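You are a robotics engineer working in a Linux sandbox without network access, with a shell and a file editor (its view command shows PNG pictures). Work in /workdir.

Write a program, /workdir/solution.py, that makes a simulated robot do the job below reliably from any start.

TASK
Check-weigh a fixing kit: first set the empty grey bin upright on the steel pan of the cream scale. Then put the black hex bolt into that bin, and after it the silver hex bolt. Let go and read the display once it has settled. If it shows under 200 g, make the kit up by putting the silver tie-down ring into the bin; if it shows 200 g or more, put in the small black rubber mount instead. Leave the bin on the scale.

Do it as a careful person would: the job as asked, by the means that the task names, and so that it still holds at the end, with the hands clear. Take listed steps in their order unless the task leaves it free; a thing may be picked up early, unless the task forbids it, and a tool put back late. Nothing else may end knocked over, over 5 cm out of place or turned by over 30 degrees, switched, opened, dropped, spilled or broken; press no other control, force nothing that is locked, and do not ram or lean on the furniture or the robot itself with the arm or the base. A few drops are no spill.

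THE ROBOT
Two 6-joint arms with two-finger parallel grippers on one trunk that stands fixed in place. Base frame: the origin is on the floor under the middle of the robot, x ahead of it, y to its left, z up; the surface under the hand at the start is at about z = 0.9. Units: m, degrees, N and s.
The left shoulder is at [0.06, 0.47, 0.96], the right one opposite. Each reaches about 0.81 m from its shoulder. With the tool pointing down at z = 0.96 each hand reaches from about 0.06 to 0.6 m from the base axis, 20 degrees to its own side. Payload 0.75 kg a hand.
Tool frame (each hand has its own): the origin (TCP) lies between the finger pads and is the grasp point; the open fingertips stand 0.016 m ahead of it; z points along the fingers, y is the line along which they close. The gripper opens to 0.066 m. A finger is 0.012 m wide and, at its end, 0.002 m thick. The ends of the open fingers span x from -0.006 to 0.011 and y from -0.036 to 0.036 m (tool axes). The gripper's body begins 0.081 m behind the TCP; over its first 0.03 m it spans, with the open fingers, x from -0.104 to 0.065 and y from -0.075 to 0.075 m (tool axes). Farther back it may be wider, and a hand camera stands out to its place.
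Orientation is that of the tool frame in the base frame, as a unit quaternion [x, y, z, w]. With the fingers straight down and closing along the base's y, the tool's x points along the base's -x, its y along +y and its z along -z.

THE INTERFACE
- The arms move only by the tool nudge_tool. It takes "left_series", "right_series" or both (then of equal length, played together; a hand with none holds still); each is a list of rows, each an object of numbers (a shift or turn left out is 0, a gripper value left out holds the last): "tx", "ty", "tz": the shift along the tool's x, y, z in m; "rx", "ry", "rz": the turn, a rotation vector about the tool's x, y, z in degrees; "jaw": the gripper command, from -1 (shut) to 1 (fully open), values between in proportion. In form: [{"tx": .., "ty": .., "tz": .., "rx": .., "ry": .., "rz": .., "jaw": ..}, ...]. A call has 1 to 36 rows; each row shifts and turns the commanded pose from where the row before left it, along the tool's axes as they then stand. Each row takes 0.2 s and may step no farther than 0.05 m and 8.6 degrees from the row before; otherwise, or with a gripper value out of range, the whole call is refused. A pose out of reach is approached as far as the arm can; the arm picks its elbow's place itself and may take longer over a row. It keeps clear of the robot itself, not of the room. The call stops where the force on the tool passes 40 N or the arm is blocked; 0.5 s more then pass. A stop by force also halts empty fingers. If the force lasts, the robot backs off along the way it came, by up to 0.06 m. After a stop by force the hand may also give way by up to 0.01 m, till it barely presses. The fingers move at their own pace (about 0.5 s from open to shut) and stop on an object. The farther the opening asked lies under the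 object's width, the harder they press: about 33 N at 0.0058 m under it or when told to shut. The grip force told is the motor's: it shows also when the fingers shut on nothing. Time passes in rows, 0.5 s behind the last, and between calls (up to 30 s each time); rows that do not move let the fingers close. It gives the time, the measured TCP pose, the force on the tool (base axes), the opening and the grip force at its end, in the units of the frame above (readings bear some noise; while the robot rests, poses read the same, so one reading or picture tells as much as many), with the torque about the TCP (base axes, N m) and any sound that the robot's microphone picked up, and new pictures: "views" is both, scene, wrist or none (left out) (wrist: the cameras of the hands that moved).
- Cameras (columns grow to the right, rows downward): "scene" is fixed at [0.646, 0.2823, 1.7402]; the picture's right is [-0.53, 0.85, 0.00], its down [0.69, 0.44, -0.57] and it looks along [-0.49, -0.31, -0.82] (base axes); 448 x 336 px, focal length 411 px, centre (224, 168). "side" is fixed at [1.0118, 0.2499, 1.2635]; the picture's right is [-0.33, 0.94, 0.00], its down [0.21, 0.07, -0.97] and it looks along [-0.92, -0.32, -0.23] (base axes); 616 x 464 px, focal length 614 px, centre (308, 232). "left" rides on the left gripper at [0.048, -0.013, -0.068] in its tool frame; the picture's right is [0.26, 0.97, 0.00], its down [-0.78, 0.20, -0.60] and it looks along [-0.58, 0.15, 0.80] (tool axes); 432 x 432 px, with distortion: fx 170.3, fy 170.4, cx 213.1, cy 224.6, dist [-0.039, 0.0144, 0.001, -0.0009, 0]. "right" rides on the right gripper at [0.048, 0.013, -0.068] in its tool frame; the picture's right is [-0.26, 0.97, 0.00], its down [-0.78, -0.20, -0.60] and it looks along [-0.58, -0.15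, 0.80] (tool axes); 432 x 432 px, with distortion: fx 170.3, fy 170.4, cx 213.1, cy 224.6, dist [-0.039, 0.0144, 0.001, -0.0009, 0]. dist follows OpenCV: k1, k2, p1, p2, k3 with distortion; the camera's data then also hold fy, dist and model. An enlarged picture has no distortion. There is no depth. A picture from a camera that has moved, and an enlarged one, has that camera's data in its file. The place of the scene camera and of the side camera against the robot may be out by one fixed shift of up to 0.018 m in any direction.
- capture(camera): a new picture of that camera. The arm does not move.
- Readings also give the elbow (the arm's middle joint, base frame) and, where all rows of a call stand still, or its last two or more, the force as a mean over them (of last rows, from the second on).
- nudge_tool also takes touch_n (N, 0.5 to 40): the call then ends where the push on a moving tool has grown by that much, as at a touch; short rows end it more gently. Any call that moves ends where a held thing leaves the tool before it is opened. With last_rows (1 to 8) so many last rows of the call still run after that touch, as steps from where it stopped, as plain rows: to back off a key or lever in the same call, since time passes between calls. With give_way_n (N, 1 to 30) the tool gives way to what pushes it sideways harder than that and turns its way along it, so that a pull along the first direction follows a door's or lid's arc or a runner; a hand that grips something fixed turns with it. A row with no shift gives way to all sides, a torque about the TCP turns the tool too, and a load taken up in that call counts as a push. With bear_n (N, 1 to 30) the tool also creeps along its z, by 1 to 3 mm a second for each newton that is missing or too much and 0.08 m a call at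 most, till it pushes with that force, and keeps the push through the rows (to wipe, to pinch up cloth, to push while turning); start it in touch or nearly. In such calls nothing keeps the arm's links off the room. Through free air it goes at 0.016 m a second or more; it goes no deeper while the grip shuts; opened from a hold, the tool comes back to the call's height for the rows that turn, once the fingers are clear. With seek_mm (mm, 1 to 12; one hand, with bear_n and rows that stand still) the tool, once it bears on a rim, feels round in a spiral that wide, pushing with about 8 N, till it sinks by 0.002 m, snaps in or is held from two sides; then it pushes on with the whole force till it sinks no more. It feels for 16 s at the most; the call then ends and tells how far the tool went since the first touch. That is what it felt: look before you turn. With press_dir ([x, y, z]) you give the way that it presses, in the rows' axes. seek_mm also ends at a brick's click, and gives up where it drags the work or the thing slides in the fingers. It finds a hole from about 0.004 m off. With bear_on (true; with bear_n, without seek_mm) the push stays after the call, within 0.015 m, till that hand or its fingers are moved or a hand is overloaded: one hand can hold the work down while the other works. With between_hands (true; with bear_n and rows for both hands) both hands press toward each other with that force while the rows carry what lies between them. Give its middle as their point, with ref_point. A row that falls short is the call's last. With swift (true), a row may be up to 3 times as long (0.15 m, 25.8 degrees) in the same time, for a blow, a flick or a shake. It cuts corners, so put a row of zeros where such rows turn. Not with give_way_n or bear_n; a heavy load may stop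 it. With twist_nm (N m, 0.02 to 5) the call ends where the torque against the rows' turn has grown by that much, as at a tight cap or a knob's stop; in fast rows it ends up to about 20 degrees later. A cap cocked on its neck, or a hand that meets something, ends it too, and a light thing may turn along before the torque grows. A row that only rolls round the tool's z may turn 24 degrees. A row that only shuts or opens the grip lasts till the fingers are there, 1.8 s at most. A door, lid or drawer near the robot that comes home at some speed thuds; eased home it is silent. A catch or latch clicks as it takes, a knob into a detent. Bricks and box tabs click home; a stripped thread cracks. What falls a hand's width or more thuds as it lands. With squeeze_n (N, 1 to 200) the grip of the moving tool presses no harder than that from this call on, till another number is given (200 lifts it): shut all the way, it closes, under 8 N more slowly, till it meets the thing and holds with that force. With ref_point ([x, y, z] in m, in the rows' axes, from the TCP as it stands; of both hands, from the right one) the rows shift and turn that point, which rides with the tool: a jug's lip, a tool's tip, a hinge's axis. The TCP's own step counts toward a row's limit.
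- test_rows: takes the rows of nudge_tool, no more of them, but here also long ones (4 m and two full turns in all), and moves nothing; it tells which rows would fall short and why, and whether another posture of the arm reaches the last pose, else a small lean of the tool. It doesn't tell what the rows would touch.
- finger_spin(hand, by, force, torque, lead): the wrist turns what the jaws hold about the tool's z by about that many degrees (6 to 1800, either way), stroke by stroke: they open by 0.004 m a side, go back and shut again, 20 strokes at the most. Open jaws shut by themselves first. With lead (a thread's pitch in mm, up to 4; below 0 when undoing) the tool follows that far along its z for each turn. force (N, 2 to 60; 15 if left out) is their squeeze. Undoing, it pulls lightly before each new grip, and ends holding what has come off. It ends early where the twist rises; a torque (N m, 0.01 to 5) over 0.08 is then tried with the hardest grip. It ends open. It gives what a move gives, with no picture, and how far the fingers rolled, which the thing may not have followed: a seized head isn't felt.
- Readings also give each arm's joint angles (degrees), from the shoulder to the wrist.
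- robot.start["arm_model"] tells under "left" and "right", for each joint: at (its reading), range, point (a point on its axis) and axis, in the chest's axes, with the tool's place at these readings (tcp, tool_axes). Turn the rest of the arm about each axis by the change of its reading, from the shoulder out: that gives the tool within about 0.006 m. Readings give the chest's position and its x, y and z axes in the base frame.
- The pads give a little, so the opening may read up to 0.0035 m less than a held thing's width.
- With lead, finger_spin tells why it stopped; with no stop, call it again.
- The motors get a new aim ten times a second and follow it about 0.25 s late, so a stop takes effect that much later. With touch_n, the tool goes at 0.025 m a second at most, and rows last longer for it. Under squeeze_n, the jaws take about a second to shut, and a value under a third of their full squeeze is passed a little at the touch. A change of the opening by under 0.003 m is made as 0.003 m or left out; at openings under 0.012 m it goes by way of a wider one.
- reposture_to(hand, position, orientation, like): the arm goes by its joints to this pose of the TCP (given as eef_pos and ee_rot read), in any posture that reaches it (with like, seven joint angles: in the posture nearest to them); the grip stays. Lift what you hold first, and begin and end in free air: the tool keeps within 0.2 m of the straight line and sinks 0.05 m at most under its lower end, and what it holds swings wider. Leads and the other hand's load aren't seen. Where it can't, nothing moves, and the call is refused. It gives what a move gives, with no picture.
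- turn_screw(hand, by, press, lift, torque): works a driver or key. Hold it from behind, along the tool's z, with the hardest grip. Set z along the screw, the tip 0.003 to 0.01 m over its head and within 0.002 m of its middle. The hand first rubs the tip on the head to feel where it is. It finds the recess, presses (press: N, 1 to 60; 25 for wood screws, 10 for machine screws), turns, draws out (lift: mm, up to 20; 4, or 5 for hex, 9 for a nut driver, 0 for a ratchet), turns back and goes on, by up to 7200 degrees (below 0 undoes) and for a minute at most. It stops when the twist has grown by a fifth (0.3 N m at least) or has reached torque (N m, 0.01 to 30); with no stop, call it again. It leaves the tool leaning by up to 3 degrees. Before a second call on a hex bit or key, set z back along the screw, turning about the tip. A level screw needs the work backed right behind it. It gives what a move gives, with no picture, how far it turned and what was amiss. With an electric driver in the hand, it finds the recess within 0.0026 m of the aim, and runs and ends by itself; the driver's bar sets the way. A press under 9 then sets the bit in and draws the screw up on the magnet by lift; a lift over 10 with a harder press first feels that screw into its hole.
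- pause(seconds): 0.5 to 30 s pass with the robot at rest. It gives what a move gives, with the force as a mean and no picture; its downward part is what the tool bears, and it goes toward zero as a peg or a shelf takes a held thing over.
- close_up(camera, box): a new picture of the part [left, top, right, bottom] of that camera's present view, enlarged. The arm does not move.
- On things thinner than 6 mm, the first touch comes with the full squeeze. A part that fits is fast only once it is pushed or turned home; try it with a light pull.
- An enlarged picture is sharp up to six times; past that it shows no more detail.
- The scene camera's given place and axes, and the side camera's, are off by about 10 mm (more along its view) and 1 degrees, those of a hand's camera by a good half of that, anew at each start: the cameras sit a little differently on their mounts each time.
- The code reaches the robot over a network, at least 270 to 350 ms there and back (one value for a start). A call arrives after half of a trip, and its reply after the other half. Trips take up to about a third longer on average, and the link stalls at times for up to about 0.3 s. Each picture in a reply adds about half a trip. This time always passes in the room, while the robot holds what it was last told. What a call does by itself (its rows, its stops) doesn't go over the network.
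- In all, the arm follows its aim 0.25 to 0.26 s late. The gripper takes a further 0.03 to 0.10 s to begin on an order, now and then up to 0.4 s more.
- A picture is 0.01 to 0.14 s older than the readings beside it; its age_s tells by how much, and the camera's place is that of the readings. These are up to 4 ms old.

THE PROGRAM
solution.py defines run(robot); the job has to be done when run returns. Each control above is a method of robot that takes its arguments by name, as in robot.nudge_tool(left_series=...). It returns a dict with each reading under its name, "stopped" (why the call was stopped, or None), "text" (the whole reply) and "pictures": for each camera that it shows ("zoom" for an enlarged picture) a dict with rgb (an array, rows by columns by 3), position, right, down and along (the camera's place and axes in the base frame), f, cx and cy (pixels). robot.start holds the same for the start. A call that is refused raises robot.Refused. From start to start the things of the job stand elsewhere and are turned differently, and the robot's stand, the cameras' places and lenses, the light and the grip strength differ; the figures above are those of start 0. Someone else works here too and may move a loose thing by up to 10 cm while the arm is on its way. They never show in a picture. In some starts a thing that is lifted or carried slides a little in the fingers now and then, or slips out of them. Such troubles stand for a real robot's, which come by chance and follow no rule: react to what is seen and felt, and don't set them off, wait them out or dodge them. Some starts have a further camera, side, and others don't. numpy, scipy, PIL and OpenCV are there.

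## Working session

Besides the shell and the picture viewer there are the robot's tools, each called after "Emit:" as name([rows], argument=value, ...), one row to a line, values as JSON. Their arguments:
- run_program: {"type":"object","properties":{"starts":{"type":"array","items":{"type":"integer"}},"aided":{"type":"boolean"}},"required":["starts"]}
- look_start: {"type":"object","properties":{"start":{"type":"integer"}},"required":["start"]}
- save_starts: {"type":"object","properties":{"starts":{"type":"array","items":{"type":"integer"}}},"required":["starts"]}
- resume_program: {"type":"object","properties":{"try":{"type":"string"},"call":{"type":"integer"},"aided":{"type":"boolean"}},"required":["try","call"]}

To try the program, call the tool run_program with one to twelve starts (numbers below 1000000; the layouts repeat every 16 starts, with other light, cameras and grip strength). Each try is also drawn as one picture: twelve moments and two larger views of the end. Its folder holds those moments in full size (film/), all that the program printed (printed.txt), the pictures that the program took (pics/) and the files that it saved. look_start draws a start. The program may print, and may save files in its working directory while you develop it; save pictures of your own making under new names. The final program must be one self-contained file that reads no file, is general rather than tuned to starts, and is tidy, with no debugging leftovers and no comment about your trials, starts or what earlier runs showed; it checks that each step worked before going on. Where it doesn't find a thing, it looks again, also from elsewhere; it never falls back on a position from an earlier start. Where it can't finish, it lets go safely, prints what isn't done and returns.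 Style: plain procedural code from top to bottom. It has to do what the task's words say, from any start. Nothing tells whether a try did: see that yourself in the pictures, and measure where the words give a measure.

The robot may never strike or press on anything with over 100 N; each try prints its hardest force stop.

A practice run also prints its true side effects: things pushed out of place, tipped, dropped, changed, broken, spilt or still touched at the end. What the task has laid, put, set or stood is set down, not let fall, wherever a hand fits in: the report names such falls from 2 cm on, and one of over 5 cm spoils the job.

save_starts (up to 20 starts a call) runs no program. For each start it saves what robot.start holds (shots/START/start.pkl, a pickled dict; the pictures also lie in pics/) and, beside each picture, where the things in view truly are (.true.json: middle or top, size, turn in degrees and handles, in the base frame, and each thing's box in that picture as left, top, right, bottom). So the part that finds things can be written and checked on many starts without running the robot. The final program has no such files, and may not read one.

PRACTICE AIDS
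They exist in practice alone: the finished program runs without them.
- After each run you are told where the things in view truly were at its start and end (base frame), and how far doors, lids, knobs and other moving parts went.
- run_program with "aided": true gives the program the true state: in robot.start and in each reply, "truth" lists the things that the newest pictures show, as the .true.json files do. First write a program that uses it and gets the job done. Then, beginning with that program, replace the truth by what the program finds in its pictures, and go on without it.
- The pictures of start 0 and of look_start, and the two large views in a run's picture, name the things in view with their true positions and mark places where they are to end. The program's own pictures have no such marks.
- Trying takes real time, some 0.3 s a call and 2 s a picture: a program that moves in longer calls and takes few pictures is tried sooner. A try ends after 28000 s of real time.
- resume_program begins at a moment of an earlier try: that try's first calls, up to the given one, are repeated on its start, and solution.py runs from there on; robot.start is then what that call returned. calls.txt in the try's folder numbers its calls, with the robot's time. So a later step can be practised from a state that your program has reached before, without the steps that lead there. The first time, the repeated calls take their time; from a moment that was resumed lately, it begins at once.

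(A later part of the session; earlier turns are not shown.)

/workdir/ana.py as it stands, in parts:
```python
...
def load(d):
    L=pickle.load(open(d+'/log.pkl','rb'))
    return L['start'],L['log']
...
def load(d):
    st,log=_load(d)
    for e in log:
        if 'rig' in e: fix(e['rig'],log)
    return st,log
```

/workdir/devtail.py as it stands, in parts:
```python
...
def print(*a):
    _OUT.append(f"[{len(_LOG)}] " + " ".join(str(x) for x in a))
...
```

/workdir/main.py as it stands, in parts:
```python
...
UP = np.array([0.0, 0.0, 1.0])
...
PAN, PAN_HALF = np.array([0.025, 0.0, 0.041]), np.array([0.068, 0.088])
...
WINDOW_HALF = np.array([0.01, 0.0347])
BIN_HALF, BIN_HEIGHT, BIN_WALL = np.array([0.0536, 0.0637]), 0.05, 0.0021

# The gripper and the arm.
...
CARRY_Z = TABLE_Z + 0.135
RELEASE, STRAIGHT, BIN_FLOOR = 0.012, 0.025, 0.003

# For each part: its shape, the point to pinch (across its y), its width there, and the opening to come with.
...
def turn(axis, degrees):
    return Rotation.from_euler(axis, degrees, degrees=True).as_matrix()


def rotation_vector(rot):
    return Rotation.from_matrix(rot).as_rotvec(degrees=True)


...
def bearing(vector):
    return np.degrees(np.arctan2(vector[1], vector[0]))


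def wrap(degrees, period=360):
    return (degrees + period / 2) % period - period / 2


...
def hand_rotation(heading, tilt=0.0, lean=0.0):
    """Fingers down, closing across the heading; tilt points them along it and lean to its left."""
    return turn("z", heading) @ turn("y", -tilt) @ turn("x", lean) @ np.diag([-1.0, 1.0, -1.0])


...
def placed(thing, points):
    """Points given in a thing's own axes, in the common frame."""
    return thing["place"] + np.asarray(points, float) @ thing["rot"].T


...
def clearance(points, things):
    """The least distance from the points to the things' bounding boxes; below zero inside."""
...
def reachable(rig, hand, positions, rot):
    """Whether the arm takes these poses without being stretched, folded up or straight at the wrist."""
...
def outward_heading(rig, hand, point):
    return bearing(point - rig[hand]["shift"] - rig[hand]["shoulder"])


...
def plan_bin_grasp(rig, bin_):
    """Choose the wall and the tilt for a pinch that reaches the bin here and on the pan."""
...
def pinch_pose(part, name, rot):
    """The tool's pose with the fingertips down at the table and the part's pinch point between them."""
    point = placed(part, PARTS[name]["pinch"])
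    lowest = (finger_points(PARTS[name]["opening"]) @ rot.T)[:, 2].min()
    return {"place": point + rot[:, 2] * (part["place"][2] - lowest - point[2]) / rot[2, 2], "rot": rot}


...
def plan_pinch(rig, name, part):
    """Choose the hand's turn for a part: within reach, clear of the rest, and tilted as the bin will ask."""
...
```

```bash
cd /workdir && sed -n 820,1250p main.py
```

```text
# ---------------------------------------------------------------- the bin

def bin_in(rig, pic, centre, radius):
    """The grey bin on the table in this picture, or None."""
    pic = without_scale(rig, pic)
    for found in search(pic, "bin", at_height(centre, TABLE_Z), radius, 5):
        inside = colours(pic, found)
        grey = np.mean((np.ptp(inside, axis=1) < 0.2) & (0.3 < inside.mean(1)) & (inside.mean(1) < 1.3))
        print(f"   bin? {found['place'][:2] * 1000} rough {found['score']:.2f} grey {grey:.2f} light {np.median(inside):.2f}")  # dbg
        if found["score"] > 0.65 and grey > 0.7:
            return found
    return None


def find_bin(rig, use_scene):
    """Search the table for the bin and measure it from above with the left hand's camera; None if it is not seen."""
    for pic, centre, radius in survey(rig, "left", use_scene):
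        rough = bin_in(rig, pic, centre, radius)
        if rough is None:
            continue
        pic = view_from(rig, "left", rough["place"], 0.22)
        bin_ = bin_in(rig, pic, rough["place"], 0.12)
        if bin_ is None:
            return None
        seen = fit_bin(without_scale(rig, pic), bin_, 0.01, 1.0)
        print("   far bin", seen["score"], seen["seen"], (seen["place"] - bin_["place"]) * 1000, rotation_vector(seen["rot"] @ bin_["rot"].T))  # dbg
        return levelled(seen if seen["score"] > 0.6 else bin_)
    return None


def bin_goal(rig):
    """The bin's place on the pan: square to it, and a little toward the arm that has farther to reach."""
    scale = rig["things"]["scale"]
    middle = placed(scale, PAN)
    left, right = (np.linalg.norm((middle - rig[h]["shift"] - rig[h]["shoulder"])[:2]) for h in ("left", "right"))
    return dict(scale, shape="bin", place=placed(scale, PAN + [-0.002, np.clip(0.3 * (left - right - 0.03), -0.012, 0.012), 0]))


def plan_bin_grasp(rig, bin_):
    """Choose the wall and the tilt for a pinch that reaches the bin here and on the pan."""
    goal, now = bin_goal(rig), tool_of(rig, "left")
    points = gripper_points(0.036)
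    options = []
    for wall in (0, 90, 180, 270):
        normal = turn("z", wall)[:, 0]
        point = normal * np.r_[BIN_HALF - BIN_WALL / 2, 0] + (BIN_HEIGHT - 0.014) * UP
        for heading in (wall - 90, wall + 90):
            for tilt in range(0, 41, 5):
                grip = hand_rotation(heading, tilt)
                here = {"place": placed(bin_, point), "rot": bin_["rot"] @ grip}
                twist = wrap(bearing(here["rot"][:, 1]) - 90 - outward_heading(rig, "left", here["place"]))
                if abs(twist) > 115 or not all(reachable(rig, "left", here["place"] + z * UP, here["rot"]) for z in (0, 0.065)):
                    continue
                room = clearance(placed(here, points), [rig["things"]["scale"]])
                for flip in (0, 180):
                    end = dict(goal, rot=goal["rot"] @ turn("z", flip))
                    there = {"place": placed(end, point), "rot": end["rot"] @ grip}
                    end_twist = wrap(bearing(there["rot"][:, 1]) - 90 - outward_heading(rig, "left", there["place"]))
                    if abs(end_twist) < 100 and reachable(rig, "left", there["place"] + 0.03 * UP, there["rot"]):
                        swing = np.linalg.norm(rotation_vector(now["rot"].T @ here["rot"]))
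                        cost = tilt + 0.1 * abs(end_twist - twist) + 0.1 * swing + 5000 * max(0.012 - room, 0)
                        options.append((cost, here, end))
    if not options:
        raise Trouble("the bin is out of reach")
    return min(options, key=lambda option: option[0])[1:]


def grasp_bin(rig, bin_):
    """Close in on the bin, look again, and pinch a wall. Gives the bin as last seen and its goal, or None."""
    grasp, goal = plan_bin_grasp(rig, bin_)
    set_opening(rig, "left", FULL_OPENING)
    if travel(rig, "left", *backed_off(grasp, 0.09), [backed_off(grasp, 0.055)]):
        return None
    seen = fit_bin(look(rig, "left"), bin_, 0.005, 1.0, 0.012, on_wood=bin_["place"][2] < TABLE_Z + PAN[2] / 2)
    print("   near bin", seen["score"], seen["seen"], (seen["place"] - bin_["place"]) * 1000, rotation_vector(seen["rot"] @ bin_["rot"].T))  # dbg
    if seen["score"] < 0.55:
        return None
    bin_ = levelled(seen)
    grasp, goal = plan_bin_grasp(rig, bin_)
    set_opening(rig, "left", 0.036)
    if not move(rig, "left", [backed_off(grasp, 0.036)], step=0.01, fine=True):
        move(rig, "left", [backed_off(grasp, 0)], step=0.005, fine=True, touch_n=9)
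    print("   grasp off", (tool_of(rig, "left")["place"] - grasp["place"]) * 1000, rig["readings"]["stopped"])  # dbg
    if np.linalg.norm(tool_of(rig, "left")["place"] - grasp["place"]) > 0.01:
        withdraw(rig, "left")
        return None
    return (bin_, goal) if pinch(rig, "left", BIN_WALL) else None


def carry_bin(rig, bin_, goal):
    """Lift the pinched bin, keep it level on the way to its goal, and set it down there."""
    tool = tool_of(rig, "left")
    offset, grip = (tool["place"] - bin_["place"]) @ bin_["rot"], bin_["rot"].T @ tool["rot"]
    swing = rotation_vector(goal["rot"] @ bin_["rot"].T)
    path = [{"place": at_height(bin_["place"] + share * (goal["place"] - bin_["place"]), goal["place"][2] + 0.03),
             "rot": from_vector(share * swing) @ bin_["rot"]} for share in np.linspace(0, 1, 5)]
    stopped = (move(rig, "left", [(placed(pose, offset), pose["rot"] @ grip) for pose in path], step=0.02)
               or shift_by(rig, "left", -0.014 * UP, step=0.006))
    print("   carried", stopped, opening_of(rig, "left"))  # dbg
    if not stopped and set_down(rig, "left", {"place": placed(goal, offset), "rot": goal["rot"] @ grip}, 0.003, 0.022):
        withdraw(rig, "left")
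    elif holds(rig, "left"):
        put_back(rig, "left")
    else:
        set_opening(rig, "left", 0.024)
        withdraw(rig, "left")


def set_bin_on_scale(rig):
    """Move the bin until it weighs on the pan and is seen to stand wholly on it; gives its weight."""
    scale = rig["things"]["scale"]
    for attempt in range(7):
        bin_ = rig["things"].pop("bin", None) or find_bin(rig, attempt % 3 < 2)
        held = bin_ and grasp_bin(rig, bin_)
        if held:
            carry_bin(rig, *held)
        park(rig, "left")
        weight = read_display(rig)
        if weight > LEAST_G and find_bin_on_pan(rig, bin_goal(rig)):
            corners = (placed(rig["things"]["bin"], SOLIDS["bin"][0][:4]) - placed(scale, PAN)) @ scale["rot"]
            print("   pan margins", (PAN_HALF - np.abs(corners[:, :2]).max(0)) * 1000)  # dbg
            if (np.abs(corners[:, :2]) < PAN_HALF).all():
                return weight
        park(rig, "right")
    raise Trouble("the bin could not be set on the pan")


# ---------------------------------------------------------------- the parts

def parts_in(rig, pic, centre, radius, least=0.6):
    """The parts on the table in this picture, by name. Each spot goes to the shape that fits it best."""
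    pic = without_scale(rig, pic)
    candidates = [found for shape in ("bolt", "ring", "mount")
                  for found in search(pic, shape, at_height(centre, TABLE_Z), radius, 5 if radius > 0.05 else 2)]
    parts, spots = {}, []
    for found in sorted(candidates, key=lambda thing: -thing["score"]):
        if found["score"] < least or any(np.linalg.norm(found["place"] - spot) < 0.025 for spot in spots):
            continue
        spots.append(found["place"])
        light = colours(pic, found).mean(1)
        dark = np.mean(light < 0.45)
        print(f"   {found['shape']}? {found['place'][:2] * 1000} {bearing(found['rot'][:, 0]):.0f} score {found['score']:.2f} mean {light.mean():.2f} dark {dark:.2f}")  # dbg
        if found["shape"] == "bolt":
            parts.setdefault("black bolt" if light.mean() < 0.55 else "silver bolt", found)
        elif found["shape"] == "ring":
            parts.setdefault("tie-down ring", found)
        elif dark > 0.15 or found["score"] > 0.85:
            parts.setdefault("rubber mount", found)
    return parts


def find_part(rig, name, use_scene):
    """Search the table for a part, and note the others met on the way."""
    for pic, centre, radius in survey(rig, "right", use_scene):
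        parts = parts_in(rig, pic, centre, radius, 0.7)
        rig["things"].update({other: part for other, part in parts.items() if other not in rig["in bin"]})
        if name in parts:
            return parts[name]
    return None


def pinch_pose(part, name, rot):
    """The tool's pose with the fingertips down at the table and the part's pinch point between them."""
    point = placed(part, PARTS[name]["pinch"])
    lowest = (finger_points(PARTS[name]["opening"]) @ rot.T)[:, 2].min()
    return {"place": point + rot[:, 2] * (part["place"][2] - lowest - point[2]) / rot[2, 2], "rot": rot}


def tilt_for_bin(rig):
    """The least tilt with which the right hand reaches the middle of the bin's floor."""
    point = rig["things"]["bin"]["place"] + 0.02 * UP
    heading = outward_heading(rig, "right", point)
    for tilt in range(0, 35, 5):
        rot = hand_rotation(heading, tilt)
        if reachable(rig, "right", point - 0.07 * rot[:, 2] + 0.01 * turn("z", heading)[:, 0], rot):
            return tilt
    return 35


def plan_pinch(rig, name, part):
    """Choose the hand's turn for a part: within reach, clear of the rest, and tilted as the bin will ask."""
    outward = outward_heading(rig, "right", part["place"])
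    headings = outward + np.arange(-90, 91, 15) if part["shape"] == "mount" else bearing(part["rot"][:, 0]) + np.array([0, 180])
    others = [thing for other, thing in rig["things"].items() if other != name and other not in rig["in bin"]]
    points, wanted, now = gripper_points(PARTS[name]["opening"]), tilt_for_bin(rig), tool_of(rig, "right")
    options = []
    for heading in headings:
        twist = abs(wrap(heading - outward))
        for tilt in range(0, 36, 5):
            for lean in (0, -7, 7, -14, 14, -21, 21):
                pose = pinch_pose(part, name, hand_rotation(heading, tilt, lean))
                way = pose["rot"][:, 2]
                if twist > 125 or not all(reachable(rig, "right", pose["place"] - d * way, pose["rot"]) for d in (0, 0.045)):
                    continue
                room = clearance(np.concatenate([placed(pose, points) - d * way for d in (0, 0.04)]), others)
                swing = np.linalg.norm(rotation_vector(now["rot"].T @ pose["rot"]))
                cost = abs(tilt - wanted) + 2 * abs(lean) + 0.05 * twist + 0.1 * swing + 5000 * max(0.01 - room, 0)
                pose["dbg"] = (round(twist), tilt, lean, round(room * 1000))  # dbg
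                options.append((cost, pose))
    if not options:
        raise Trouble(f"the {name} is out of reach")
    return min(options, key=lambda option: option[0])[1]


def pick_up(rig, name, part):
    """Close in on a part, looking again on the way, and lift it. Gives its points in the tool's axes, or None."""
    pose = plan_pinch(rig, name, part)
    if travel(rig, "right", *backed_off(pose, 0.12), [backed_off(pose, 0.085)]):
        return None
    part = parts_in(rig, look(rig, "right"), part["place"], 0.04).get(name)
    if part is None:
        return None
    pose = plan_pinch(rig, name, part)
    set_opening(rig, "right", PARTS[name]["opening"])
    if move(rig, "right", [backed_off(pose, 0.065), backed_off(pose, 0.045)], step=0.012):
        return None
    part = parts_in(rig, look(rig, "right"), part["place"], 0.02).get(name)
    if part is None:
        return None
    pose = plan_pinch(rig, name, part)
    way = pose["rot"][:, 2]
    stopped = move(rig, "right", [backed_off(pose, 0.03), backed_off(pose, 0.008)], step=0.008, fine=True)
    print("   plan", pose["dbg"], "off", (tool_of(rig, "right")["place"] - pose["place"]) @ pose["rot"] * 1000)  # dbg
    if stopped or touch_down(rig, "right", way, pose["place"]) > 0.01:
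        withdraw(rig, "right")
        return None
    print("   off", (tool_of(rig, "right")["place"] - pose["place"]) @ pose["rot"] * 1000)  # dbg
    shift_by(rig, "right", -0.002 * way)
    if not pinch(rig, "right", PARTS[name]["width"]):
        return None
    if shift_by(rig, "right", 0.025 * UP - 0.02 * way, step=0.012) or not holds(rig, "right"):
        return None
    print("   lifted", opening_of(rig, "right"))  # dbg
    return (placed(part, np.concatenate(SOLIDS[part["shape"]])) - pose["place"]) @ pose["rot"]


def plan_drop(rig, name, held):
    """Choose where and how to set a held part on the bin's floor: with room for the fingers, clear of the rest."""
    bin_, shape = rig["things"]["bin"], PARTS[name]["shape"]
    fingers = finger_points(PARTS[name]["width"] + RELEASE)
    outward = outward_heading(rig, "right", bin_["place"])
    grid = np.mgrid[-0.04:0.041:0.004, -0.048:0.049:0.004].reshape(2, -1).T
    taken = list(rig["in bin"].values())
    if shape == "bolt":
        middle = 0.025 * np.tan(np.radians(tilt_for_bin(rig))) * turn("z", outward)[:, 0] @ bin_["rot"]
        taken.append(rod(middle, middle + UP, 0.012)[:12, :2])
    free = np.ones((201, 201), bool)
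    free[tuple((np.concatenate(taken) * 1000 + 100).astype(int).T)] = False
    gaps = ndimage.distance_transform_edt(free) / 1000
    options = []
    for heading, tilt, lean in product(outward + np.arange(-75, 76, 7.5), range(0, 36, 5), (0, -9, 9, -18, 18)):
        rot = hand_rotation(heading, tilt, lean)
        local = bin_["rot"].T @ rot
        slant = np.ptp((held @ local.T)[:, 2]) - np.ptp(np.concatenate(SOLIDS[shape])[:, 2])
        points = np.concatenate([held, fingers]) @ local.T
        height = BIN_FLOOR - points[:, 2].min()
        points = points + height * UP
        swept = np.concatenate([points] + [points + STRAIGHT * UP - d * local[:, 2] for d in np.arange(0, 0.035, 0.005)])
        inside = swept[swept[:, 2] < BIN_HEIGHT + 0.004, :2]
        half = BIN_HALF - BIN_WALL
        room = np.minimum(half - grid - inside.max(0), half + grid + inside.min(0)).min(1)
        low = ((grid[:, None] + points[points[:, 2] < 0.018][::2, :2]) * 1000 + 100).astype(int)
        gap = gaps[low[..., 0], low[..., 1]].min(1)
        positions = placed(bin_, np.c_[grid, np.full(len(grid), height)])
        cost = (3000 * np.maximum(0.009 - room, 0) + 1000 * np.maximum(0.014 - gap, 0) + 1000 * slant - 50 * room
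                + 0.1 * tilt + 0.1 * abs(lean) + 0.03 * abs(heading - outward))
        for back in (0, 0.05):
            cost[~reachable(rig, "right", positions + STRAIGHT * UP - back * rot[:, 2], rot)] = np.inf
        k = cost.argmin()
        options.append((cost[k], {"place": positions[k], "rot": rot, "spots": grid[k] + (held @ local.T)[:, :2]}))
        options[-1][1]["dbg"] = (round(heading), tilt, lean, grid[k] * 1000, round(room[k] * 1000), round(gap[k] * 1000), round(slant * 1000))  # dbg
    cost, pose = min(options, key=lambda option: option[0])
    if cost == np.inf:
        raise Trouble("the bin is out of the right hand's reach")
    return pose


def bin_in_place(rig, pic):
    """Whether the picture shows the bin where it is thought to be rather than beside that."""
    bin_ = rig["things"]["bin"]
    guesses = [moved_by(bin_, x, y) for x, y in product((0, -0.013, 0.013, -0.026, 0.026), repeat=2)]
    scores = [fit_bin(pic, guess, (0.005, 0.005, 0.003), (1, 1, 2), 0.006, on_wood=False)["score"] for guess in guesses]
    print("   hover", scores[0], max(scores))  # dbg
    return scores[0] > max(0.35, max(scores) - 0.25)


def set_in_bin(rig, name, held):
    """Carry a held part over the bin and set it on the floor.

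    Gives the spots it covers there, or None if it is still held or left the fingers before it was over the bin.
    """
    pose = plan_drop(rig, name, held)
    above = dict(pose, place=pose["place"] + STRAIGHT * UP)
    entry = (CARRY_Z - above["place"][2]) / -pose["rot"][2, 2]
    print("   drop", pose["dbg"])  # dbg
    stopped = travel(rig, "right", *backed_off(above, entry))
    if not holds(rig, "right"):
        bin_ = rig["things"]["bin"]
        below = ((placed(tool_of(rig, "right"), held) - bin_["place"]) @ bin_["rot"])[:, :2]
        return below if (np.abs(below.mean(0)) < BIN_HALF).all() else None
    pic = look(rig, "right")
    blank_out(pic, placed(tool_of(rig, "right"), held), 5)
    if stopped or not bin_in_place(rig, pic):
        return None
    stopped = (shift_by(rig, "right", 0.02 * pose["rot"][:, 2], step=0.01)
               or move(rig, "right", [backed_off(above, 0)], step=0.01, fine=True))
    if not stopped:
        set_down(rig, "right", pose, 0.012, RELEASE)
    above["place"] = above["place"] + 0.008 * UP
    move(rig, "right", [backed_off(above, 0), backed_off(above, entry)], step=0.012)
    return None if holds(rig, "right") else pose["spots"]


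def add_part(rig, name, weight):
    """Put a part into the bin, whose weight so far is given; gives the new weight, whose rise shows that it is in."""
    print(name)  # dbg
    for attempt in range(7):
        part = find_part(rig, name, attempt % 3 < 2)
        held = part and pick_up(rig, name, part)
        spots = None if held is None else set_in_bin(rig, name, held)
        put_back(rig, "right")
        if held is None:
            continue
        set_opening(rig, "right", FULL_OPENING)
        if not find_bin_on_pan(rig, rig["things"]["bin"]):
            raise Trouble("the bin is no longer on the pan")
        now = read_display(rig)
        if now > weight + LEAST_G:
            if spots is None:
                raise Trouble(f"the {name} slipped and fell on the pan")
            rig["in bin"][name] = spots
            return now
    raise Trouble(f"the {name} could not be put into the bin")


# ---------------------------------------------------------------- the job

def run(robot):
    rig = set_up(robot)
    to_do = ["the bin on the scale", "the black bolt", "the silver bolt", "the ring or the mount"]
    try:
        park(rig, "left")
        park(rig, "right")
        find_scale(rig)
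        calibrate_hand(rig, "right")
        calibrate_hand(rig, "left")
        weight = set_bin_on_scale(rig)
        to_do.pop(0)
        for name in ("black bolt", "silver bolt"):
            weight = add_part(rig, name, weight)
            to_do.pop(0)
        name = "tie-down ring" if weight < LIMIT_G else "rubber mount"
        print(f"With both bolts the display shows {weight} g, so the {name} goes in.")
        print(f"The kit is made up and weighs {add_part(rig, name, weight)} g.")
    except (Trouble, robot.Refused) as trouble:
        print(f"Stopped: {trouble}. Not done: {', '.join(to_do)}.")
    for hand in ("right", "left"):
        put_back(rig, hand)
        park(rig, hand)
```

```bash
cd /workdir && ls runs | tail -20; cat runs/013_start34/out.txt | head -70; cat sumr.sh; cat devtail.py | head -60
```

```text
011_start15
011_start2
011_start5
012_start14
012_start16
012_start17
012_start18
012_start19
012_start20
012_start22
012_start23
012_start24
012_start25
012_start26
012_start5
013_start32
013_start34
013_start36
013_start40
013_start45
[4]    scene: shift [22.4  7.   3. ] skew [-0.4  1.2 -0. ] mount [0. 0. 0.] 1.00 1.00
[4]    table edge -0.168
[7]    fingers 0.9714285714285714
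[7]    scale [0.98, 0.98, 0.98, 0.95, 0.95, 0.58, 0.5, 0.45]
[7]    right: shift [29.2 30.1 -7.7] skew [-0.3  1.2 -0.4] mount [-1.8  0.3 -4.6] 0.98 0.96
[10]    fingers 0.9142857142857143
[10]    scale [1.0, 1.0, 0.87, 0.86, 0.63, 0.56, 0.52, 0.47]
[10]    left: shift [26.9 24.4 -6.7] skew [-2.6  0.7  0.3] mount [  2.8   2.6 -13.8] 1.00 1.00
[15]    bin? [450.9 377.2] rough 0.92 grey 1.00 light 0.68
[17]    bin? [440.9 381.2] rough 0.90 grey 0.91 light 0.52
[17]    far bin 1.0 1.0 [ 2.7  0.4 -2.5] [-0.5  1.3  0. ]
[20]    near bin 1.0 0.7411764705882353 [-0.9  1.6  0.7] [ 0.2  1.8 -0.4]
[23]    grasp off [0.7 0.1 0.3] None
[24]    grip left 0.0023 33.4
[26]    carried None 0.0023
[31]    touch left 7.4/5.0 4.7/4.5 2.0/4.7 -0.5/7.1 -1.4/15.7
[31]    set off [ 1.  -0.7 -1.4]
[32]    eased [ 1.  -0.7 -1.4]
[38]    digits [1 0 7] [97. 95. 97.] 0.02313664
[40]    digits [1 0 7] [97. 95. 97.] 0.025538992
[43]    on pan [0.84, 0.83, 0.8, 0.74, 0.68] [13.4 26.  -0.3] [-1.1  1.4 14.1]
[43]    pan margins [-8.   1.6]
[47]    near bin 0.15706806282722513 0.7490196078431373 [-0.3 -4.4 -2.7] [-0.3 -0.6 -0.7]
[51]    digits [1 0 7] [97. 95. 97.] 0.02645368
[53]    digits [1 0 7] [97. 95. 97.] 0.026180077
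[56]    on pan [0.92, 0.58, 0.53, 0.41, 0.4] [ 1.2 -0.4 -0.4] [-1.2  0.6 14.4]
[56]    pan margins [2.1 3.2]
[56] black bolt
[61]    mount? [ 433.4 -163.8] -10 score 0.92 mean 0.71 dark 0.37
[61]    bolt? [500.9 -74.5] -111 score 0.87 mean 0.39 dark 0.67
[61]    bolt? [ 514.4 -226.8] 148 score 0.85 mean 1.07 dark 0.01
[61]    ring? [413.9 -92.5] -126 score 0.81 mean 0.95 dark 0.00
[63]    bolt? [499.4 -79.8] -111 score 0.87 mean 0.39 dark 0.69
[66]    bolt? [499.4 -78.3] -111 score 0.86 mean 0.41 dark 0.63
[67]    plan (28, 30, 0, 14) off [ 3.9  1.8 -5.6]
[72]    touch right 5.6/7.8 2.1/7.7 -1.2/7.9 -3.3/7.4 -3.9/9.6 -5.0/14.1
[72]    off [0.2 0.3 5. ]
[74]    grip right 0.0089 33.2
[75]    lifted 0.0083
[75]    drop (21, 30, 9, array([8., 4.]), 11, 3, 1)
[77]    hover 0.8542713567839196 0.8542713567839196
[77]    PUT BACK right
[81]    touch right 7.1/6.2 4.0/6.8 1.7/13.7
[81]    set off [ 0.8 -0.5  1.7]
[82]    eased [ 0.7 -0.6  1.8]
[88]    on pan [0.94, 0.91, 0.68, 0.6, 0.59] [ 0.1 -0.  -0.6] [-1.3  0.4  0. ]
[91]    digits [1 0 7] [97. 95. 97.] 0.030180387
[93]    digits [1 0 7] [97. 95. 97.] 0.031783428
[98]    mount? [ 433.4 -163.8] -10 score 0.92 mean 0.71 dark 0.36
[98]    bolt? [499.4 -70.8] -107 score 0.87 mean 0.38 dark 0.68
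[98]    bolt? [ 514.4 -226.8] 148 score 0.85 mean 1.07 dark 0.01
[98]    ring? [413.9 -92.5] -126 score 0.81 mean 0.95 dark 0.00
[100]    bolt? [497.9 -76.8] -109 score 0.86 mean 0.38 dark 0.69
[103]    bolt? [497.2 -76. ] -109 score 0.86 mean 0.37 dark 0.73
[104]    plan (29, 30, 0, 14) off [ 2.7  1.5 -5.3]
[109]    touch right 5.3/5.8 1.9/6.6 -0.5/7.9 -3.4/7.8 -4.4/11.7 -4.6/14.0
[109]    off [1.1 0.6 4.6]
[111]    grip right 0.0079 33.1
[112]    lifted 0.0079
[112]    drop (36, 30, 9, array([ 4., 12.]), 10, 2, 1)
[114]    hover 0.8855721393034826 0.8855721393034826
[121]    touch right 9.2/6.7 4.0/5.2 3.5/6.5 -0.8/9.2 -0.8/12.1
[121]    set off [ 2.2  3.9 -0.8]
[122]    eased [0.5 1.6 3.6]
[128]    on pan [0.91, 0.82, 0.6, 0.58, 0.54] [ 2.2  3.1 -2. ] [-0.3  0.5  0.5]
[131]    digits [1 3 1] [97. 96. 97.] 0.029495778
[133]    digits [1 3 1] [97. 96. 97.] 0.0354906
[133] silver bolt
[138]    mount? [ 433.4 -163.8] -10 score 0.92 mean 0.71 dark 0.36
[138]    bolt? [ 514.4 -226.8] 148 score 0.85 mean 1.07 dark 0.01
#!/bin/bash
# compact per-run summary
for d in "$@"; do
  echo "== $(basename $d): $(grep -c 'bin?' $d/out.txt) bin?; far/near $(grep 'far bin\|near bin' $d/out.txt | awk '{printf "%.2f ", $4}'); onpan $(grep 'on pan' $d/out.txt | sed 's/.*on pan \[//; s/,.*//' | tr '\n' ' '); marg $(grep 'margins' $d/out.txt | sed 's/.*margins//' | tr '\n' ' '); hover $(grep hover $d/out.txt | awk '{printf "%.2f ", $3}'); grips $(grep ' grip ' $d/out.txt | awk '{printf "%s ", $4*1000}'); setoff $(grep 'set off' $d/out.txt | sed 's/.*\[//; s/\]//' | awk '{printf "%s ", $3}'); eased $(grep 'eased' $d/out.txt | sed 's/.*\[//; s/\]//' | awk '{printf "%s ", $3}'); cal $(grep -c ' scale \[' $d/out.txt) $(grep 'fingers' $d/out.txt | awk '{printf "%.2f ", $3}') $(grep -h 'PUT BACK\|SOUND'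 $d/out.txt | cut -c1-60 | tr '\n' ' ')"
done


# ---- development wrapper (not part of the final program)
import pickle as _pk, builtins as _bi, traceback as _tb
np.set_printoptions(precision=1, suppress=True, linewidth=200)
_run, _set_up, _LOG, _RIG, _OUT = run, set_up, [], [], []
def print(*a):
    _OUT.append(f"[{len(_LOG)}] " + " ".join(str(x) for x in a))
def set_up(robot):
    _RIG.append(_set_up(robot)); return _RIG[-1]
class _Proxy:
    def __init__(self, robot):
        self._r = robot; self.start = robot.start; self.Refused = robot.Refused
    def __getattr__(self, name):
        def f(**k):
            r = getattr(self._r, name)(**k)
            e = {"call": name, "args": k, "reply": dict(r)}
            if r.get("stopped") and "as much as was asked" not in r["stopped"]: print("STOP:", r["stopped"])
            if "sound" in r: print("SOUND:", r["sound"])
            if r.get("pictures") and _RIG:
                rig = _RIG[-1]; cam = k.get("camera")
                e["rig"] = _pk.loads(_pk.dumps({kk: ({a: b for a, b in v.items() if a not in ("view", "pictures")} if isinstance(v, dict) else v) for kk, v in rig.items() if kk != "robot"}))
                e["reply"]["pictures"] = {c: dict(p, rgb=cv2.imencode(".png", p["rgb"])[1]) for c, p in r["pictures"].items()}
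            _LOG.append(e)
            return r
        return f
def run(robot):
    try:
        _run(_Proxy(robot))
    except Exception:
        _OUT.append(_tb.format_exc()); _bi.print("CRASH", _OUT[-1][-400:])
    _pk.dump({"start": robot.start, "log": _LOG}, open("log.pkl", "wb"))
    open("out.txt", "w").write("\n".join(_OUT) + "\n")
    _bi.print(_OUT[-1][:200] if _OUT else "", "|", " ".join(l.split("]")[0][1:]+":"+("slip" if "left the tool" in l else "stop") for l in _OUT if "STOP" in l))
```

```bash
cd /workdir && cat dev_force.py; cat a19.py; cat a5.py; cat runs/013_start34/calls.txt | head -90
```

```text
# forced rare branches
LIMIT_G = 100
_bip, _carry, _n = bin_in_place, carry_bin, {"bip": 0, "carry": 0}
def bin_in_place(rig, pic):
    _n["bip"] += 1
    return _bip(rig, pic) and _n["bip"] not in (1, 4)
def carry_bin(rig, bin_, goal):
    _n["carry"] += 1
    _carry(rig, bin_, moved_by(goal, 0.012, 0.028, 14) if _n["carry"] == 1 else goal)
from ana import *
ims=[];lab=[]
for arg in sys.argv[1:]:
    d,calls=arg.split(':')
    st,log=load('runs/'+d)
    for i in map(int,calls.split(',')):
        pic=pic_at(log,i); im=bgr(pic)
        im[pic['clear']<0.5]=(im[pic['clear']<0.5]*0.7+np.array([60,0,0])).astype(np.uint8)
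        ims.append(im); lab.append(f'{d} {i}')
mont(ims,min(len(ims),3),'tmp/m.png',lab)
from ana import *
d=sys.argv[1]; a,b=int(sys.argv[2]),int(sys.argv[3])
st,log=load(d)
last={}
for i in range(a,b+1):
    e=log[i-1]; r=e['reply']
    if e['call'] in('capture','close_up'):
        s=''
        for k,t in enumerate(r.get('truth',[])):
            if t['name'] in('hex bolt','parts bin','tie-down ring','rubber mount') and t['centre'][0]<0.62:
                v=(tuple(np.round(np.array(t['centre'])*1000).astype(int).tolist()),t['yaw'],t['tilt'])
                if v not in last: s+=f" | {t['name']} {v}"; last[v]=1
        print(i,e['call'],e['args']['camera'],s)
    elif len(sys.argv)>4:
        h='left' if 'left_series' in e['args'] else 'right'
        print(i,h,len(e['args'].get(h+'_series',[])),np.array(r[h+'_eef_pos'])*1000,r[h+'_ft_force'],r[h+'_grip_width'],r[h+'_joint angles'],r['stopped'])
1 2.3 s nudge_tool
2 5.1 s nudge_tool
3 5.4 s capture
4 6.5 s close_up
5 9.2 s nudge_tool
6 12.6 s nudge_tool
7 12.8 s capture
8 20.4 s nudge_tool
9 23.6 s nudge_tool
10 23.9 s capture
11 28.5 s nudge_tool
12 31.7 s nudge_tool
13 32.7 s nudge_tool
14 33.0 s capture
15 33.4 s close_up
16 36.2 s nudge_tool
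17 36.5 s capture
18 38.1 s nudge_tool
19 40.1 s nudge_tool
20 40.4 s capture
21 41.9 s nudge_tool
22 43.3 s nudge_tool
23 45.7 s nudge_tool
24 46.9 s nudge_tool
25 51.6 s nudge_tool
26 53.0 s nudge_tool
27 54.2 s nudge_tool
28 55.2 s nudge_tool
29 56.2 s nudge_tool
30 57.2 s nudge_tool
31 58.1 s nudge_tool
32 59.1 s nudge_tool
33 61.2 s nudge_tool
34 63.0 s nudge_tool
35 66.5 s nudge_tool
36 70.3 s nudge_tool
37 70.6 s capture
38 71.1 s close_up
39 73.1 s pause
40 73.4 s close_up
41 75.0 s nudge_tool
42 75.2 s capture
43 75.7 s close_up
44 81.8 s nudge_tool
45 83.4 s nudge_tool
46 87.0 s nudge_tool
47 87.3 s capture
48 90.9 s nudge_tool
49 94.7 s nudge_tool
50 95.0 s capture
51 95.4 s close_up
52 97.6 s pause
53 97.9 s close_up
54 99.4 s nudge_tool
55 99.7 s capture
56 100.1 s close_up
57 104.3 s nudge_tool
58 108.1 s nudge_tool
59 109.0 s nudge_tool
60 109.3 s capture
61 109.8 s close_up
62 115.9 s nudge_tool
63 116.2 s capture
64 118.2 s nudge_tool
65 119.8 s nudge_tool
66 120.1 s capture
67 123.0 s nudge_tool
68 123.9 s nudge_tool
69 124.9 s nudge_tool
70 125.9 s nudge_tool
71 126.9 s nudge_tool
72 127.9 s nudge_tool
73 128.9 s nudge_tool
74 130.1 s nudge_tool
75 131.7 s nudge_tool
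76 135.0 s nudge_tool
77 135.3 s capture
78 140.5 s nudge_tool
79 142.3 s nudge_tool
80 143.3 s nudge_tool
81 144.3 s nudge_tool
82 145.5 s nudge_tool
83 147.5 s nudge_tool
84 149.1 s nudge_tool
85 151.1 s nudge_tool
86 153.9 s nudge_tool
87 154.2 s capture
88 154.7 s close_up
89 158.5 s nudge_tool
90 158.8 s capture
```

```bash
cd /workdir && python a5.py runs/013_start34 40 57 1; python a19.py 013_start34:42,47,50; sed -n 10,40p runs/013_start40/out.txt
```

```text
40 close_up right  | parts bin ((477, 65, 966), 14.0, 0) | hex bolt ((477, -101, 907), -111.0, 0) | hex bolt ((493, -256, 907), 150.0, 0) | tie-down ring ((389, -120, 907), 145.0, 0) | rubber mount ((410, -192, 920), -97.0, 0)
41 right 2 [ 377.8  -21.9 1104.4] [-10.1, -15.3, -8.8] 0.066 [55.0, 27.4, 0.0, 44.7, -1.1, 86.5, -0.1] None
42 capture right 
43 close_up right 
44 right 15 [ 203.5 -379.7 1138.3] [7.9, 7.3, 7.5] 0.066 [32.3, -34.4, 0.0, 105.6, -0.1, 107.2, 11.7] None
45 left 1 [ 205.3  325.  1135.7] [-1.5, -0.4, 1.0] 0.066 [47.2, -26.3, 0.0, 100.8, -2.3, 106.8, 26.3] None
46 left 14 [ 447.6  120.  1042.8] [3.5, -4.2, 7.0] 0.066 [47.8, 30.1, 0.0, 51.2, -15.1, 92.3, 58.9] None
47 capture left  | parts bin ((463, 38, 966), 15.0, 0)
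48 left 13 [ 204.9  324.6 1136.6] [7.4, -7.0, 6.2] 0.066 [47.2, -26.1, 0.0, 100.5, -2.2, 107.1, 26.7] None
49 right 15 [ 377.6  -24.4 1104.5] [-14.1, -21.8, -13.8] 0.066 [55.0, 27.1, 0.0, 45.3, -1.2, 86.6, 0.0] None
50 capture right 
51 close_up right 
52 right 0 [ 377.5  -24.  1105. ] [-11.6, -17.7, -10.5] 0.066 [55.0, 27.1, 0.0, 45.1, -1.2, 86.7, 0.0] None
53 close_up right 
54 right 2 [ 377.4  -23.8 1105. ] [-10.5, -15.9, -9.3] 0.066 [55.0, 27.2, 0.0, 45.0, -1.1, 86.7, 0.0] None
55 capture right 
56 close_up right 
57 left 2 [ 203.6  326.  1136.1] [4.5, -5.4, 2.0] 0.066 [47.1, -26.4, 0.0, 100.9, -2.2, 107.2, 26.5] None
[17]    bin? [427.  311.5] rough 0.85 grey 0.86 light 0.51
[17]    far bin 0.9649122807017544 1.0 [ 1.4 -0.5 -2.1] [-0.1  2.5 -0.8]
[20]    near bin 0.979381443298969 0.8718861209964412 [ 5.4 -2.   2.9] [ 1.   2.6 -0.5]
[23]    grasp off [ 1.1 -0.7 -0.3] None
[24]    grip left 0.0022 33.0
[26]    carried None 0.0022
[29]    touch left 4.8/6.4 4.3/10.2 1.8/14.5
[29]    set off [ 0.7 -1.1  1.8]
[30]    eased [ 0.6 -1.1  1.8]
[36]    digits [1 0 7] [97. 95. 97.] 0.040310334
[38]    digits [1 0 7] [97. 95. 97.] 0.032375213
[41]    on pan [0.89, 0.88, 0.87, 0.84, 0.45] [12.4 27.4 -2.9] [-0.   0.6 15.4]
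[41]    pan margins [-8.5 -0.4]
[45]    near bin 0.16494845360824742 0.7607843137254902 [-0.2  4.3  1.9] [-0.2  1.1 -0.2]
[49]    digits [1 0 7] [97. 95. 97.] 0.03720593
[51]    digits [1 0 7] [96. 95. 97.] 0.03470505
[54]    on pan [0.9, 0.86, 0.5, 0.49, 0.44] [ 2.6 -0.9 -2.2] [-0.1  0.7 15.4]
[54]    pan margins [1.4 2. ]
[54] black bolt
[59]    mount? [ 437.7 -189.5] -10 score 0.94 mean 0.83 dark 0.28
[59]    bolt? [ 539.  -157.3] 24 score 0.90 mean 0.41 dark 0.61
[59]    bolt? [ 446.  -271.3] 32 score 0.89 mean 1.11 dark 0.01
[59]    ring? [ 317.  -127.3] -99 score 0.82 mean 0.80 dark 0.01
[59]    mount? [ 599.  -122.8] -10 score 0.70 mean 0.97 dark 0.02
[61]    bolt? [ 541.2 -156.5] 26 score 0.86 mean 0.38 dark 0.70
[64]    bolt? [ 542.7 -156.5] 26 score 0.86 mean 0.39 dark 0.71
[65]    plan (8, 30, 0, 14) off [-0.4  0.7 -8.4]
[71]    touch right 8.4/9.1 5.6/8.9 2.2/8.6 -1.0/9.3 -2.1/10.4 -2.9/14.0 -3.6/15.6
[71]    off [-4.2  1.1  3.6]
[73]    grip right 0.0112 32.8
[74]    lifted 0.0112
```

View /workdir/tmp/m.png

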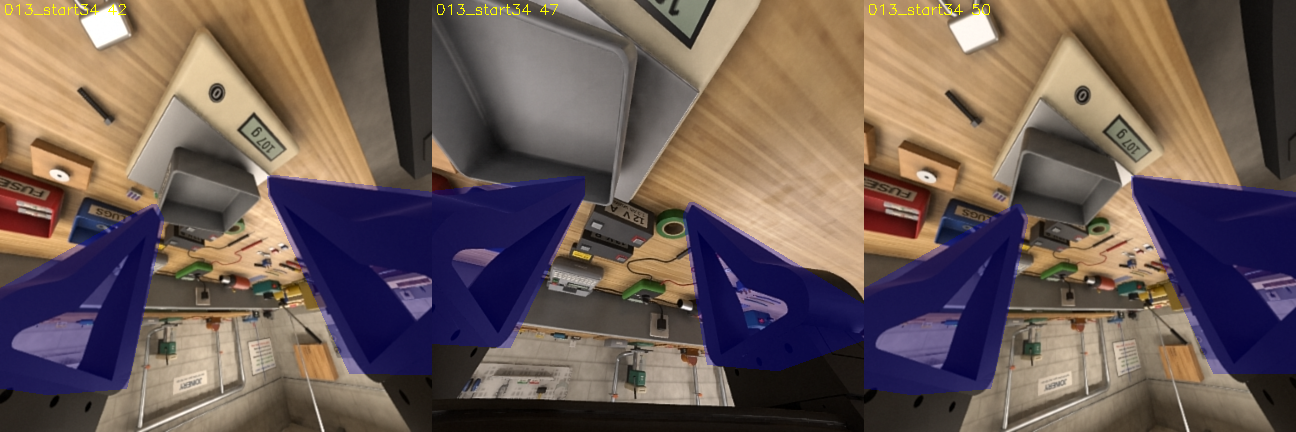

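```bash
cd /workdir && cp main.py tmp/main_v3.py && grep -v '# dbg' main.py > tmp/clean.py && wc -l tmp/clean.py && awk 'length > 120 {print FILENAME": "FNR": "length": "$0}' tmp/clean.py; python -m pyflakes tmp/clean.py 2>&1 | head; python - <<'E'
import ast,re
src=open('/workdir/tmp/clean.py').read()
t=ast.parse(src)
names=[n.name for n in t.body if isinstance(n,(ast.FunctionDef,ast.ClassDef))]
for n in t.body:
    if isinstance(n,ast.Assign):
        for x in ast.walk(n.targets[0]):
            if isinstance(x,ast.Name): names.append(x.id)
for n in names:
    c=len(re.findall(r'\b'+n+r'\b',src))
    if c<2: print('unused',n)
for f in t.body:
    if isinstance(f,ast.FunctionDef):
        st={x.id for x in ast.walk(f) if isinstance(x,ast.Name) and isinstance(x.ctx,ast.Store)}|{a.arg for a in f.args.args}
        ld={x.id for x in ast.walk(f) if isinstance(x,ast.Name) and isinstance(x.ctx,ast.Load)}
        if st-ld-{'_'}: print(f.name, st-ld)
E
grep -h "STOP" runs/0{09,10,11,12,13}_*/out.txt | cut -c1-140 | sort | uniq -c | head -30
```

```text
1151 tmp/clean.py
tmp/clean.py: 743: 121:     for x, y, swing in ((0, -0.07, 0), (0, 0.09, 0), (0.08, -0.1, 30), (0.08, 0.1, -30), (-0.08, -0.2, 0), (0, 0.24, 0)):
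tmp/clean.py: 841: 128:     return dict(scale, shape="bin", place=placed(scale, PAN + [-0.002, np.clip(0.3 * (left - right - 0.03), -0.012, 0.012), 0]))
tmp/clean.py: 857: 128:                 if abs(twist) > 115 or not all(reachable(rig, "left", here["place"] + z * UP, here["rot"]) for z in (0, 0.065)):
tmp/clean.py: 983: 128:     headings = outward + np.arange(-90, 91, 15) if part["shape"] == "mount" else bearing(part["rot"][:, 0]) + np.array([0, 180])
tmp/clean.py: 993: 125:                 if twist > 125 or not all(reachable(rig, "right", pose["place"] - d * way, pose["rot"]) for d in (0, 0.045)):
tmp/clean.py: 1054: 121:         swept = np.concatenate([points] + [points + STRAIGHT * UP - d * local[:, 2] for d in np.arange(0, 0.035, 0.005)])
python3.13: No module named pyflakes
unused run
      1 [116] STOP: stopped in row 5 (right hand): the held thing left the tool; the commanded pose is now the measured one
      1 [125] STOP: stopped in row 4 (right hand): the held thing left the tool; the commanded pose is now the measured one
      1 [135] STOP: stopped in row 5 (right hand): the held thing left the tool; the commanded pose is now the measured one
      1 [151] STOP: stopped in row 4 (right hand): the held thing left the tool; the commanded pose is now the measured one
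      1 [24] STOP: stopped in row 6 (left hand): the held thing left the tool; the commanded pose is now the measured one
      1 [59] STOP: stopped in row 4 (right hand): the held thing left the tool; the commanded pose is now the measured one
      1 [63] STOP: stopped in row 5 (right hand): the held thing left the tool; the commanded pose is now the measured one
```

```bash
cd /workdir && python - <<'E'
s=open('main.py').read()
def rep(a,b):
    global s
    assert s.count(a)==1,(s.count(a),a)
    s=s.replace(a,b)
rep('''    for x, y, swing in ((0, -0.07, 0), (0, 0.09, 0), (0.08, -0.1, 30), (0.08, 0.1, -30), (-0.08, -0.2, 0), (0, 0.24, 0)):
''','''    spots = (0, -0.07, 0), (0, 0.09, 0), (0.08, -0.1, 30), (0.08, 0.1, -30), (-0.08, -0.2, 0), (0, 0.24, 0)
    for x, y, swing in spots:
''')
rep('''    return dict(scale, shape="bin", place=placed(scale, PAN + [-0.002, np.clip(0.3 * (left - right - 0.03), -0.012, 0.012), 0]))
''','''    aside = np.clip(0.3 * (left - right - 0.03), -0.012, 0.012)
    return dict(scale, shape="bin", place=placed(scale, PAN + [-0.002, aside, 0]))
''')
rep('''    for wall in (0, 90, 180, 270):
        normal = turn("z", wall)[:, 0]
        point = normal * np.r_[BIN_HALF - BIN_WALL / 2, 0] + (BIN_HEIGHT - 0.014) * UP
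        for heading in (wall - 90, wall + 90):
            for tilt in range(0, 41, 5):
                grip = hand_rotation(heading, tilt)
                here = {"place": placed(bin_, point), "rot": bin_["rot"] @ grip}
                twist = wrap(bearing(here["rot"][:, 1]) - 90 - outward_heading(rig, "left", here["place"]))
                if abs(twist) > 115 or not all(reachable(rig, "left", here["place"] + z * UP, here["rot"]) for z in (0, 0.065)):
                    continue
                room = clearance(placed(here, points), [rig["things"]["scale"]])
                for flip in (0, 180):
                    end = dict(goal, rot=goal["rot"] @ turn("z", flip))
                    there = {"place": placed(end, point), "rot": end["rot"] @ grip}
                    end_twist = wrap(bearing(there["rot"][:, 1]) - 90 - outward_heading(rig, "left", there["place"]))
                    if abs(end_twist) < 100 and reachable(rig, "left", there["place"] + 0.03 * UP, there["rot"]):
                        swing = np.linalg.norm(rotation_vector(now["rot"].T @ here["rot"]))
                        cost = tilt + 0.1 * abs(end_twist - twist) + 0.1 * swing + 5000 * max(0.012 - room, 0)
                        options.append((cost, here, end))
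''','''    for wall, quarter, tilt in product((0, 90, 180, 270), (-90, 90), range(0, 41, 5)):
        point = turn("z", wall)[:, 0] * np.r_[BIN_HALF - BIN_WALL / 2, 0] + (BIN_HEIGHT - 0.014) * UP
        grip = hand_rotation(wall + quarter, tilt)
        here = {"place": placed(bin_, point), "rot": bin_["rot"] @ grip}
        twist = wrap(bearing(here["rot"][:, 1]) - 90 - outward_heading(rig, "left", here["place"]))
        if abs(twist) > 115 or not reachable(rig, "left", here["place"] + np.outer((0, 0.065), UP), here["rot"]).all():
            continue
        room = clearance(placed(here, points), [rig["things"]["scale"]])
        swing = np.linalg.norm(rotation_vector(now["rot"].T @ here["rot"]))
        for flip in (0, 180):
            end = dict(goal, rot=goal["rot"] @ turn("z", flip))
            there = {"place": placed(end, point), "rot": end["rot"] @ grip}
            end_twist = wrap(bearing(there["rot"][:, 1]) - 90 - outward_heading(rig, "left", there["place"]))
            if abs(end_twist) < 100 and reachable(rig, "left", there["place"] + 0.03 * UP, there["rot"]):
                cost = tilt + 0.1 * abs(end_twist - twist) + 0.1 * swing + 5000 * max(0.012 - room, 0)
                options.append((cost, here, end))
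''')
rep('''    headings = outward + np.arange(-90, 91, 15) if part["shape"] == "mount" else bearing(part["rot"][:, 0]) + np.array([0, 180])
''','''    along = bearing(part["rot"][:, 0])
    headings = outward + np.arange(-90, 91, 15) if part["shape"] == "mount" else (along, along + 180)
''')
rep('''    for heading in headings:
        twist = abs(wrap(heading - outward))
        for tilt in range(0, 36, 5):
            for lean in (0, -7, 7, -14, 14, -21, 21):
                pose = pinch_pose(part, name, hand_rotation(heading, tilt, lean))
                way = pose["rot"][:, 2]
                if twist > 125 or not all(reachable(rig, "right", pose["place"] - d * way, pose["rot"]) for d in (0, 0.045)):
                    continue
                room = clearance(np.concatenate([placed(pose, points) - d * way for d in (0, 0.04)]), others)
                swing = np.linalg.norm(rotation_vector(now["rot"].T @ pose["rot"]))
                cost = abs(tilt - wanted) + 2 * abs(lean) + 0.05 * twist + 0.1 * swing + 5000 * max(0.01 - room, 0)
                pose["dbg"] = (round(twist), tilt, lean, round(room * 1000))  # dbg
                options.append((cost, pose))
''','''    for heading, tilt, lean in product(headings, range(0, 36, 5), (0, -7, 7, -14, 14, -21, 21)):
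        twist = abs(wrap(heading - outward))
        pose = pinch_pose(part, name, hand_rotation(heading, tilt, lean))
        way = pose["rot"][:, 2]
        if twist > 125 or not reachable(rig, "right", pose["place"] - np.outer((0, 0.045), way), pose["rot"]).all():
            continue
        room = clearance(np.concatenate([placed(pose, points) - d * way for d in (0, 0.04)]), others)
        swing = np.linalg.norm(rotation_vector(now["rot"].T @ pose["rot"]))
        cost = abs(tilt - wanted) + 2 * abs(lean) + 0.05 * twist + 0.1 * swing + 5000 * max(0.01 - room, 0)
        pose["dbg"] = (round(twist), tilt, lean, round(room * 1000))  # dbg
        options.append((cost, pose))
''')
rep('''        swept = np.concatenate([points] + [points + STRAIGHT * UP - d * local[:, 2] for d in np.arange(0, 0.035, 0.005)])
''','''        way_in = [points + STRAIGHT * UP - d * local[:, 2] for d in np.arange(0, 0.035, 0.005)]
        swept = np.concatenate([points, *way_in])
''')
rep('''RELEASE, STRAIGHT, BIN_FLOOR = 0.012, 0.025, 0.003
''','''RELEASE = 0.012   # how much the fingers open to let a part go
STRAIGHT = 0.025  # the last stretch down to the bin's floor is vertical
''')
rep('''BIN_HALF, BIN_HEIGHT, BIN_WALL = np.array([0.0536, 0.0637]), 0.05, 0.0021
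''','''BIN_HALF, BIN_HEIGHT, BIN_WALL, BIN_FLOOR = np.array([0.0536, 0.0637]), 0.05, 0.0021, 0.003
''')
open('main.py','w').write(s)
E
grep -v '# dbg' main.py > solution.py; awk 'length > 120 {print FILENAME": "FNR": "length": "$0}' solution.py; python -c "import solution; print('ok')"; grep -n "dbg\|print" solution.py
python - <<'E'
# planning must be unchanged by the re-formatting
import sys; sys.path.insert(0,'/workdir/tmp'); sys.path.insert(0,'/workdir')
import main_v3 as old, main as new, pickle, glob, numpy as np
n=0
for d in sorted(glob.glob('/workdir/runs/012_*')):
    L=pickle.load(open(d+'/log.pkl','rb'))['log']
    rigs=[e['rig'] for e in L if 'rig' in e]
    for rig in rigs[::6]:
        if 'scale' not in rig['things']: continue
        sc=rig['things']['scale']
        b=dict(sc,shape='bin',place=sc['place']+[-0.02,0.27,0],rot=old.turn('z',n*17))
        a1,a2=old.plan_bin_grasp(rig,b),new.plan_bin_grasp(rig,b)
        assert all(np.allclose(x[k],y[k]) for x,y in zip(a1,a2) for k in('place','rot'))
        for name in old.PARTS:
            if name in rig['things'] and 'bin' in rig['things']:
                p1,p2=old.plan_pinch(rig,name,rig['things'][name]),new.plan_pinch(rig,name,rig['things'][name])
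                assert np.allclose(p1['place'],p2['place']) and np.allclose(p1['rot'],p2['rot'])
        n+=1
print('same plans',n)
E
```

```text
ok
1145:        print(f"With both bolts the display shows {weight} g, so the {name} goes in.")
1146:        print(f"The kit is made up and weighs {add_part(rig, name, weight)} g.")
1148:        print(f"Stopped: {trouble}. Not done: {', '.join(to_do)}.")
same plans 89
```

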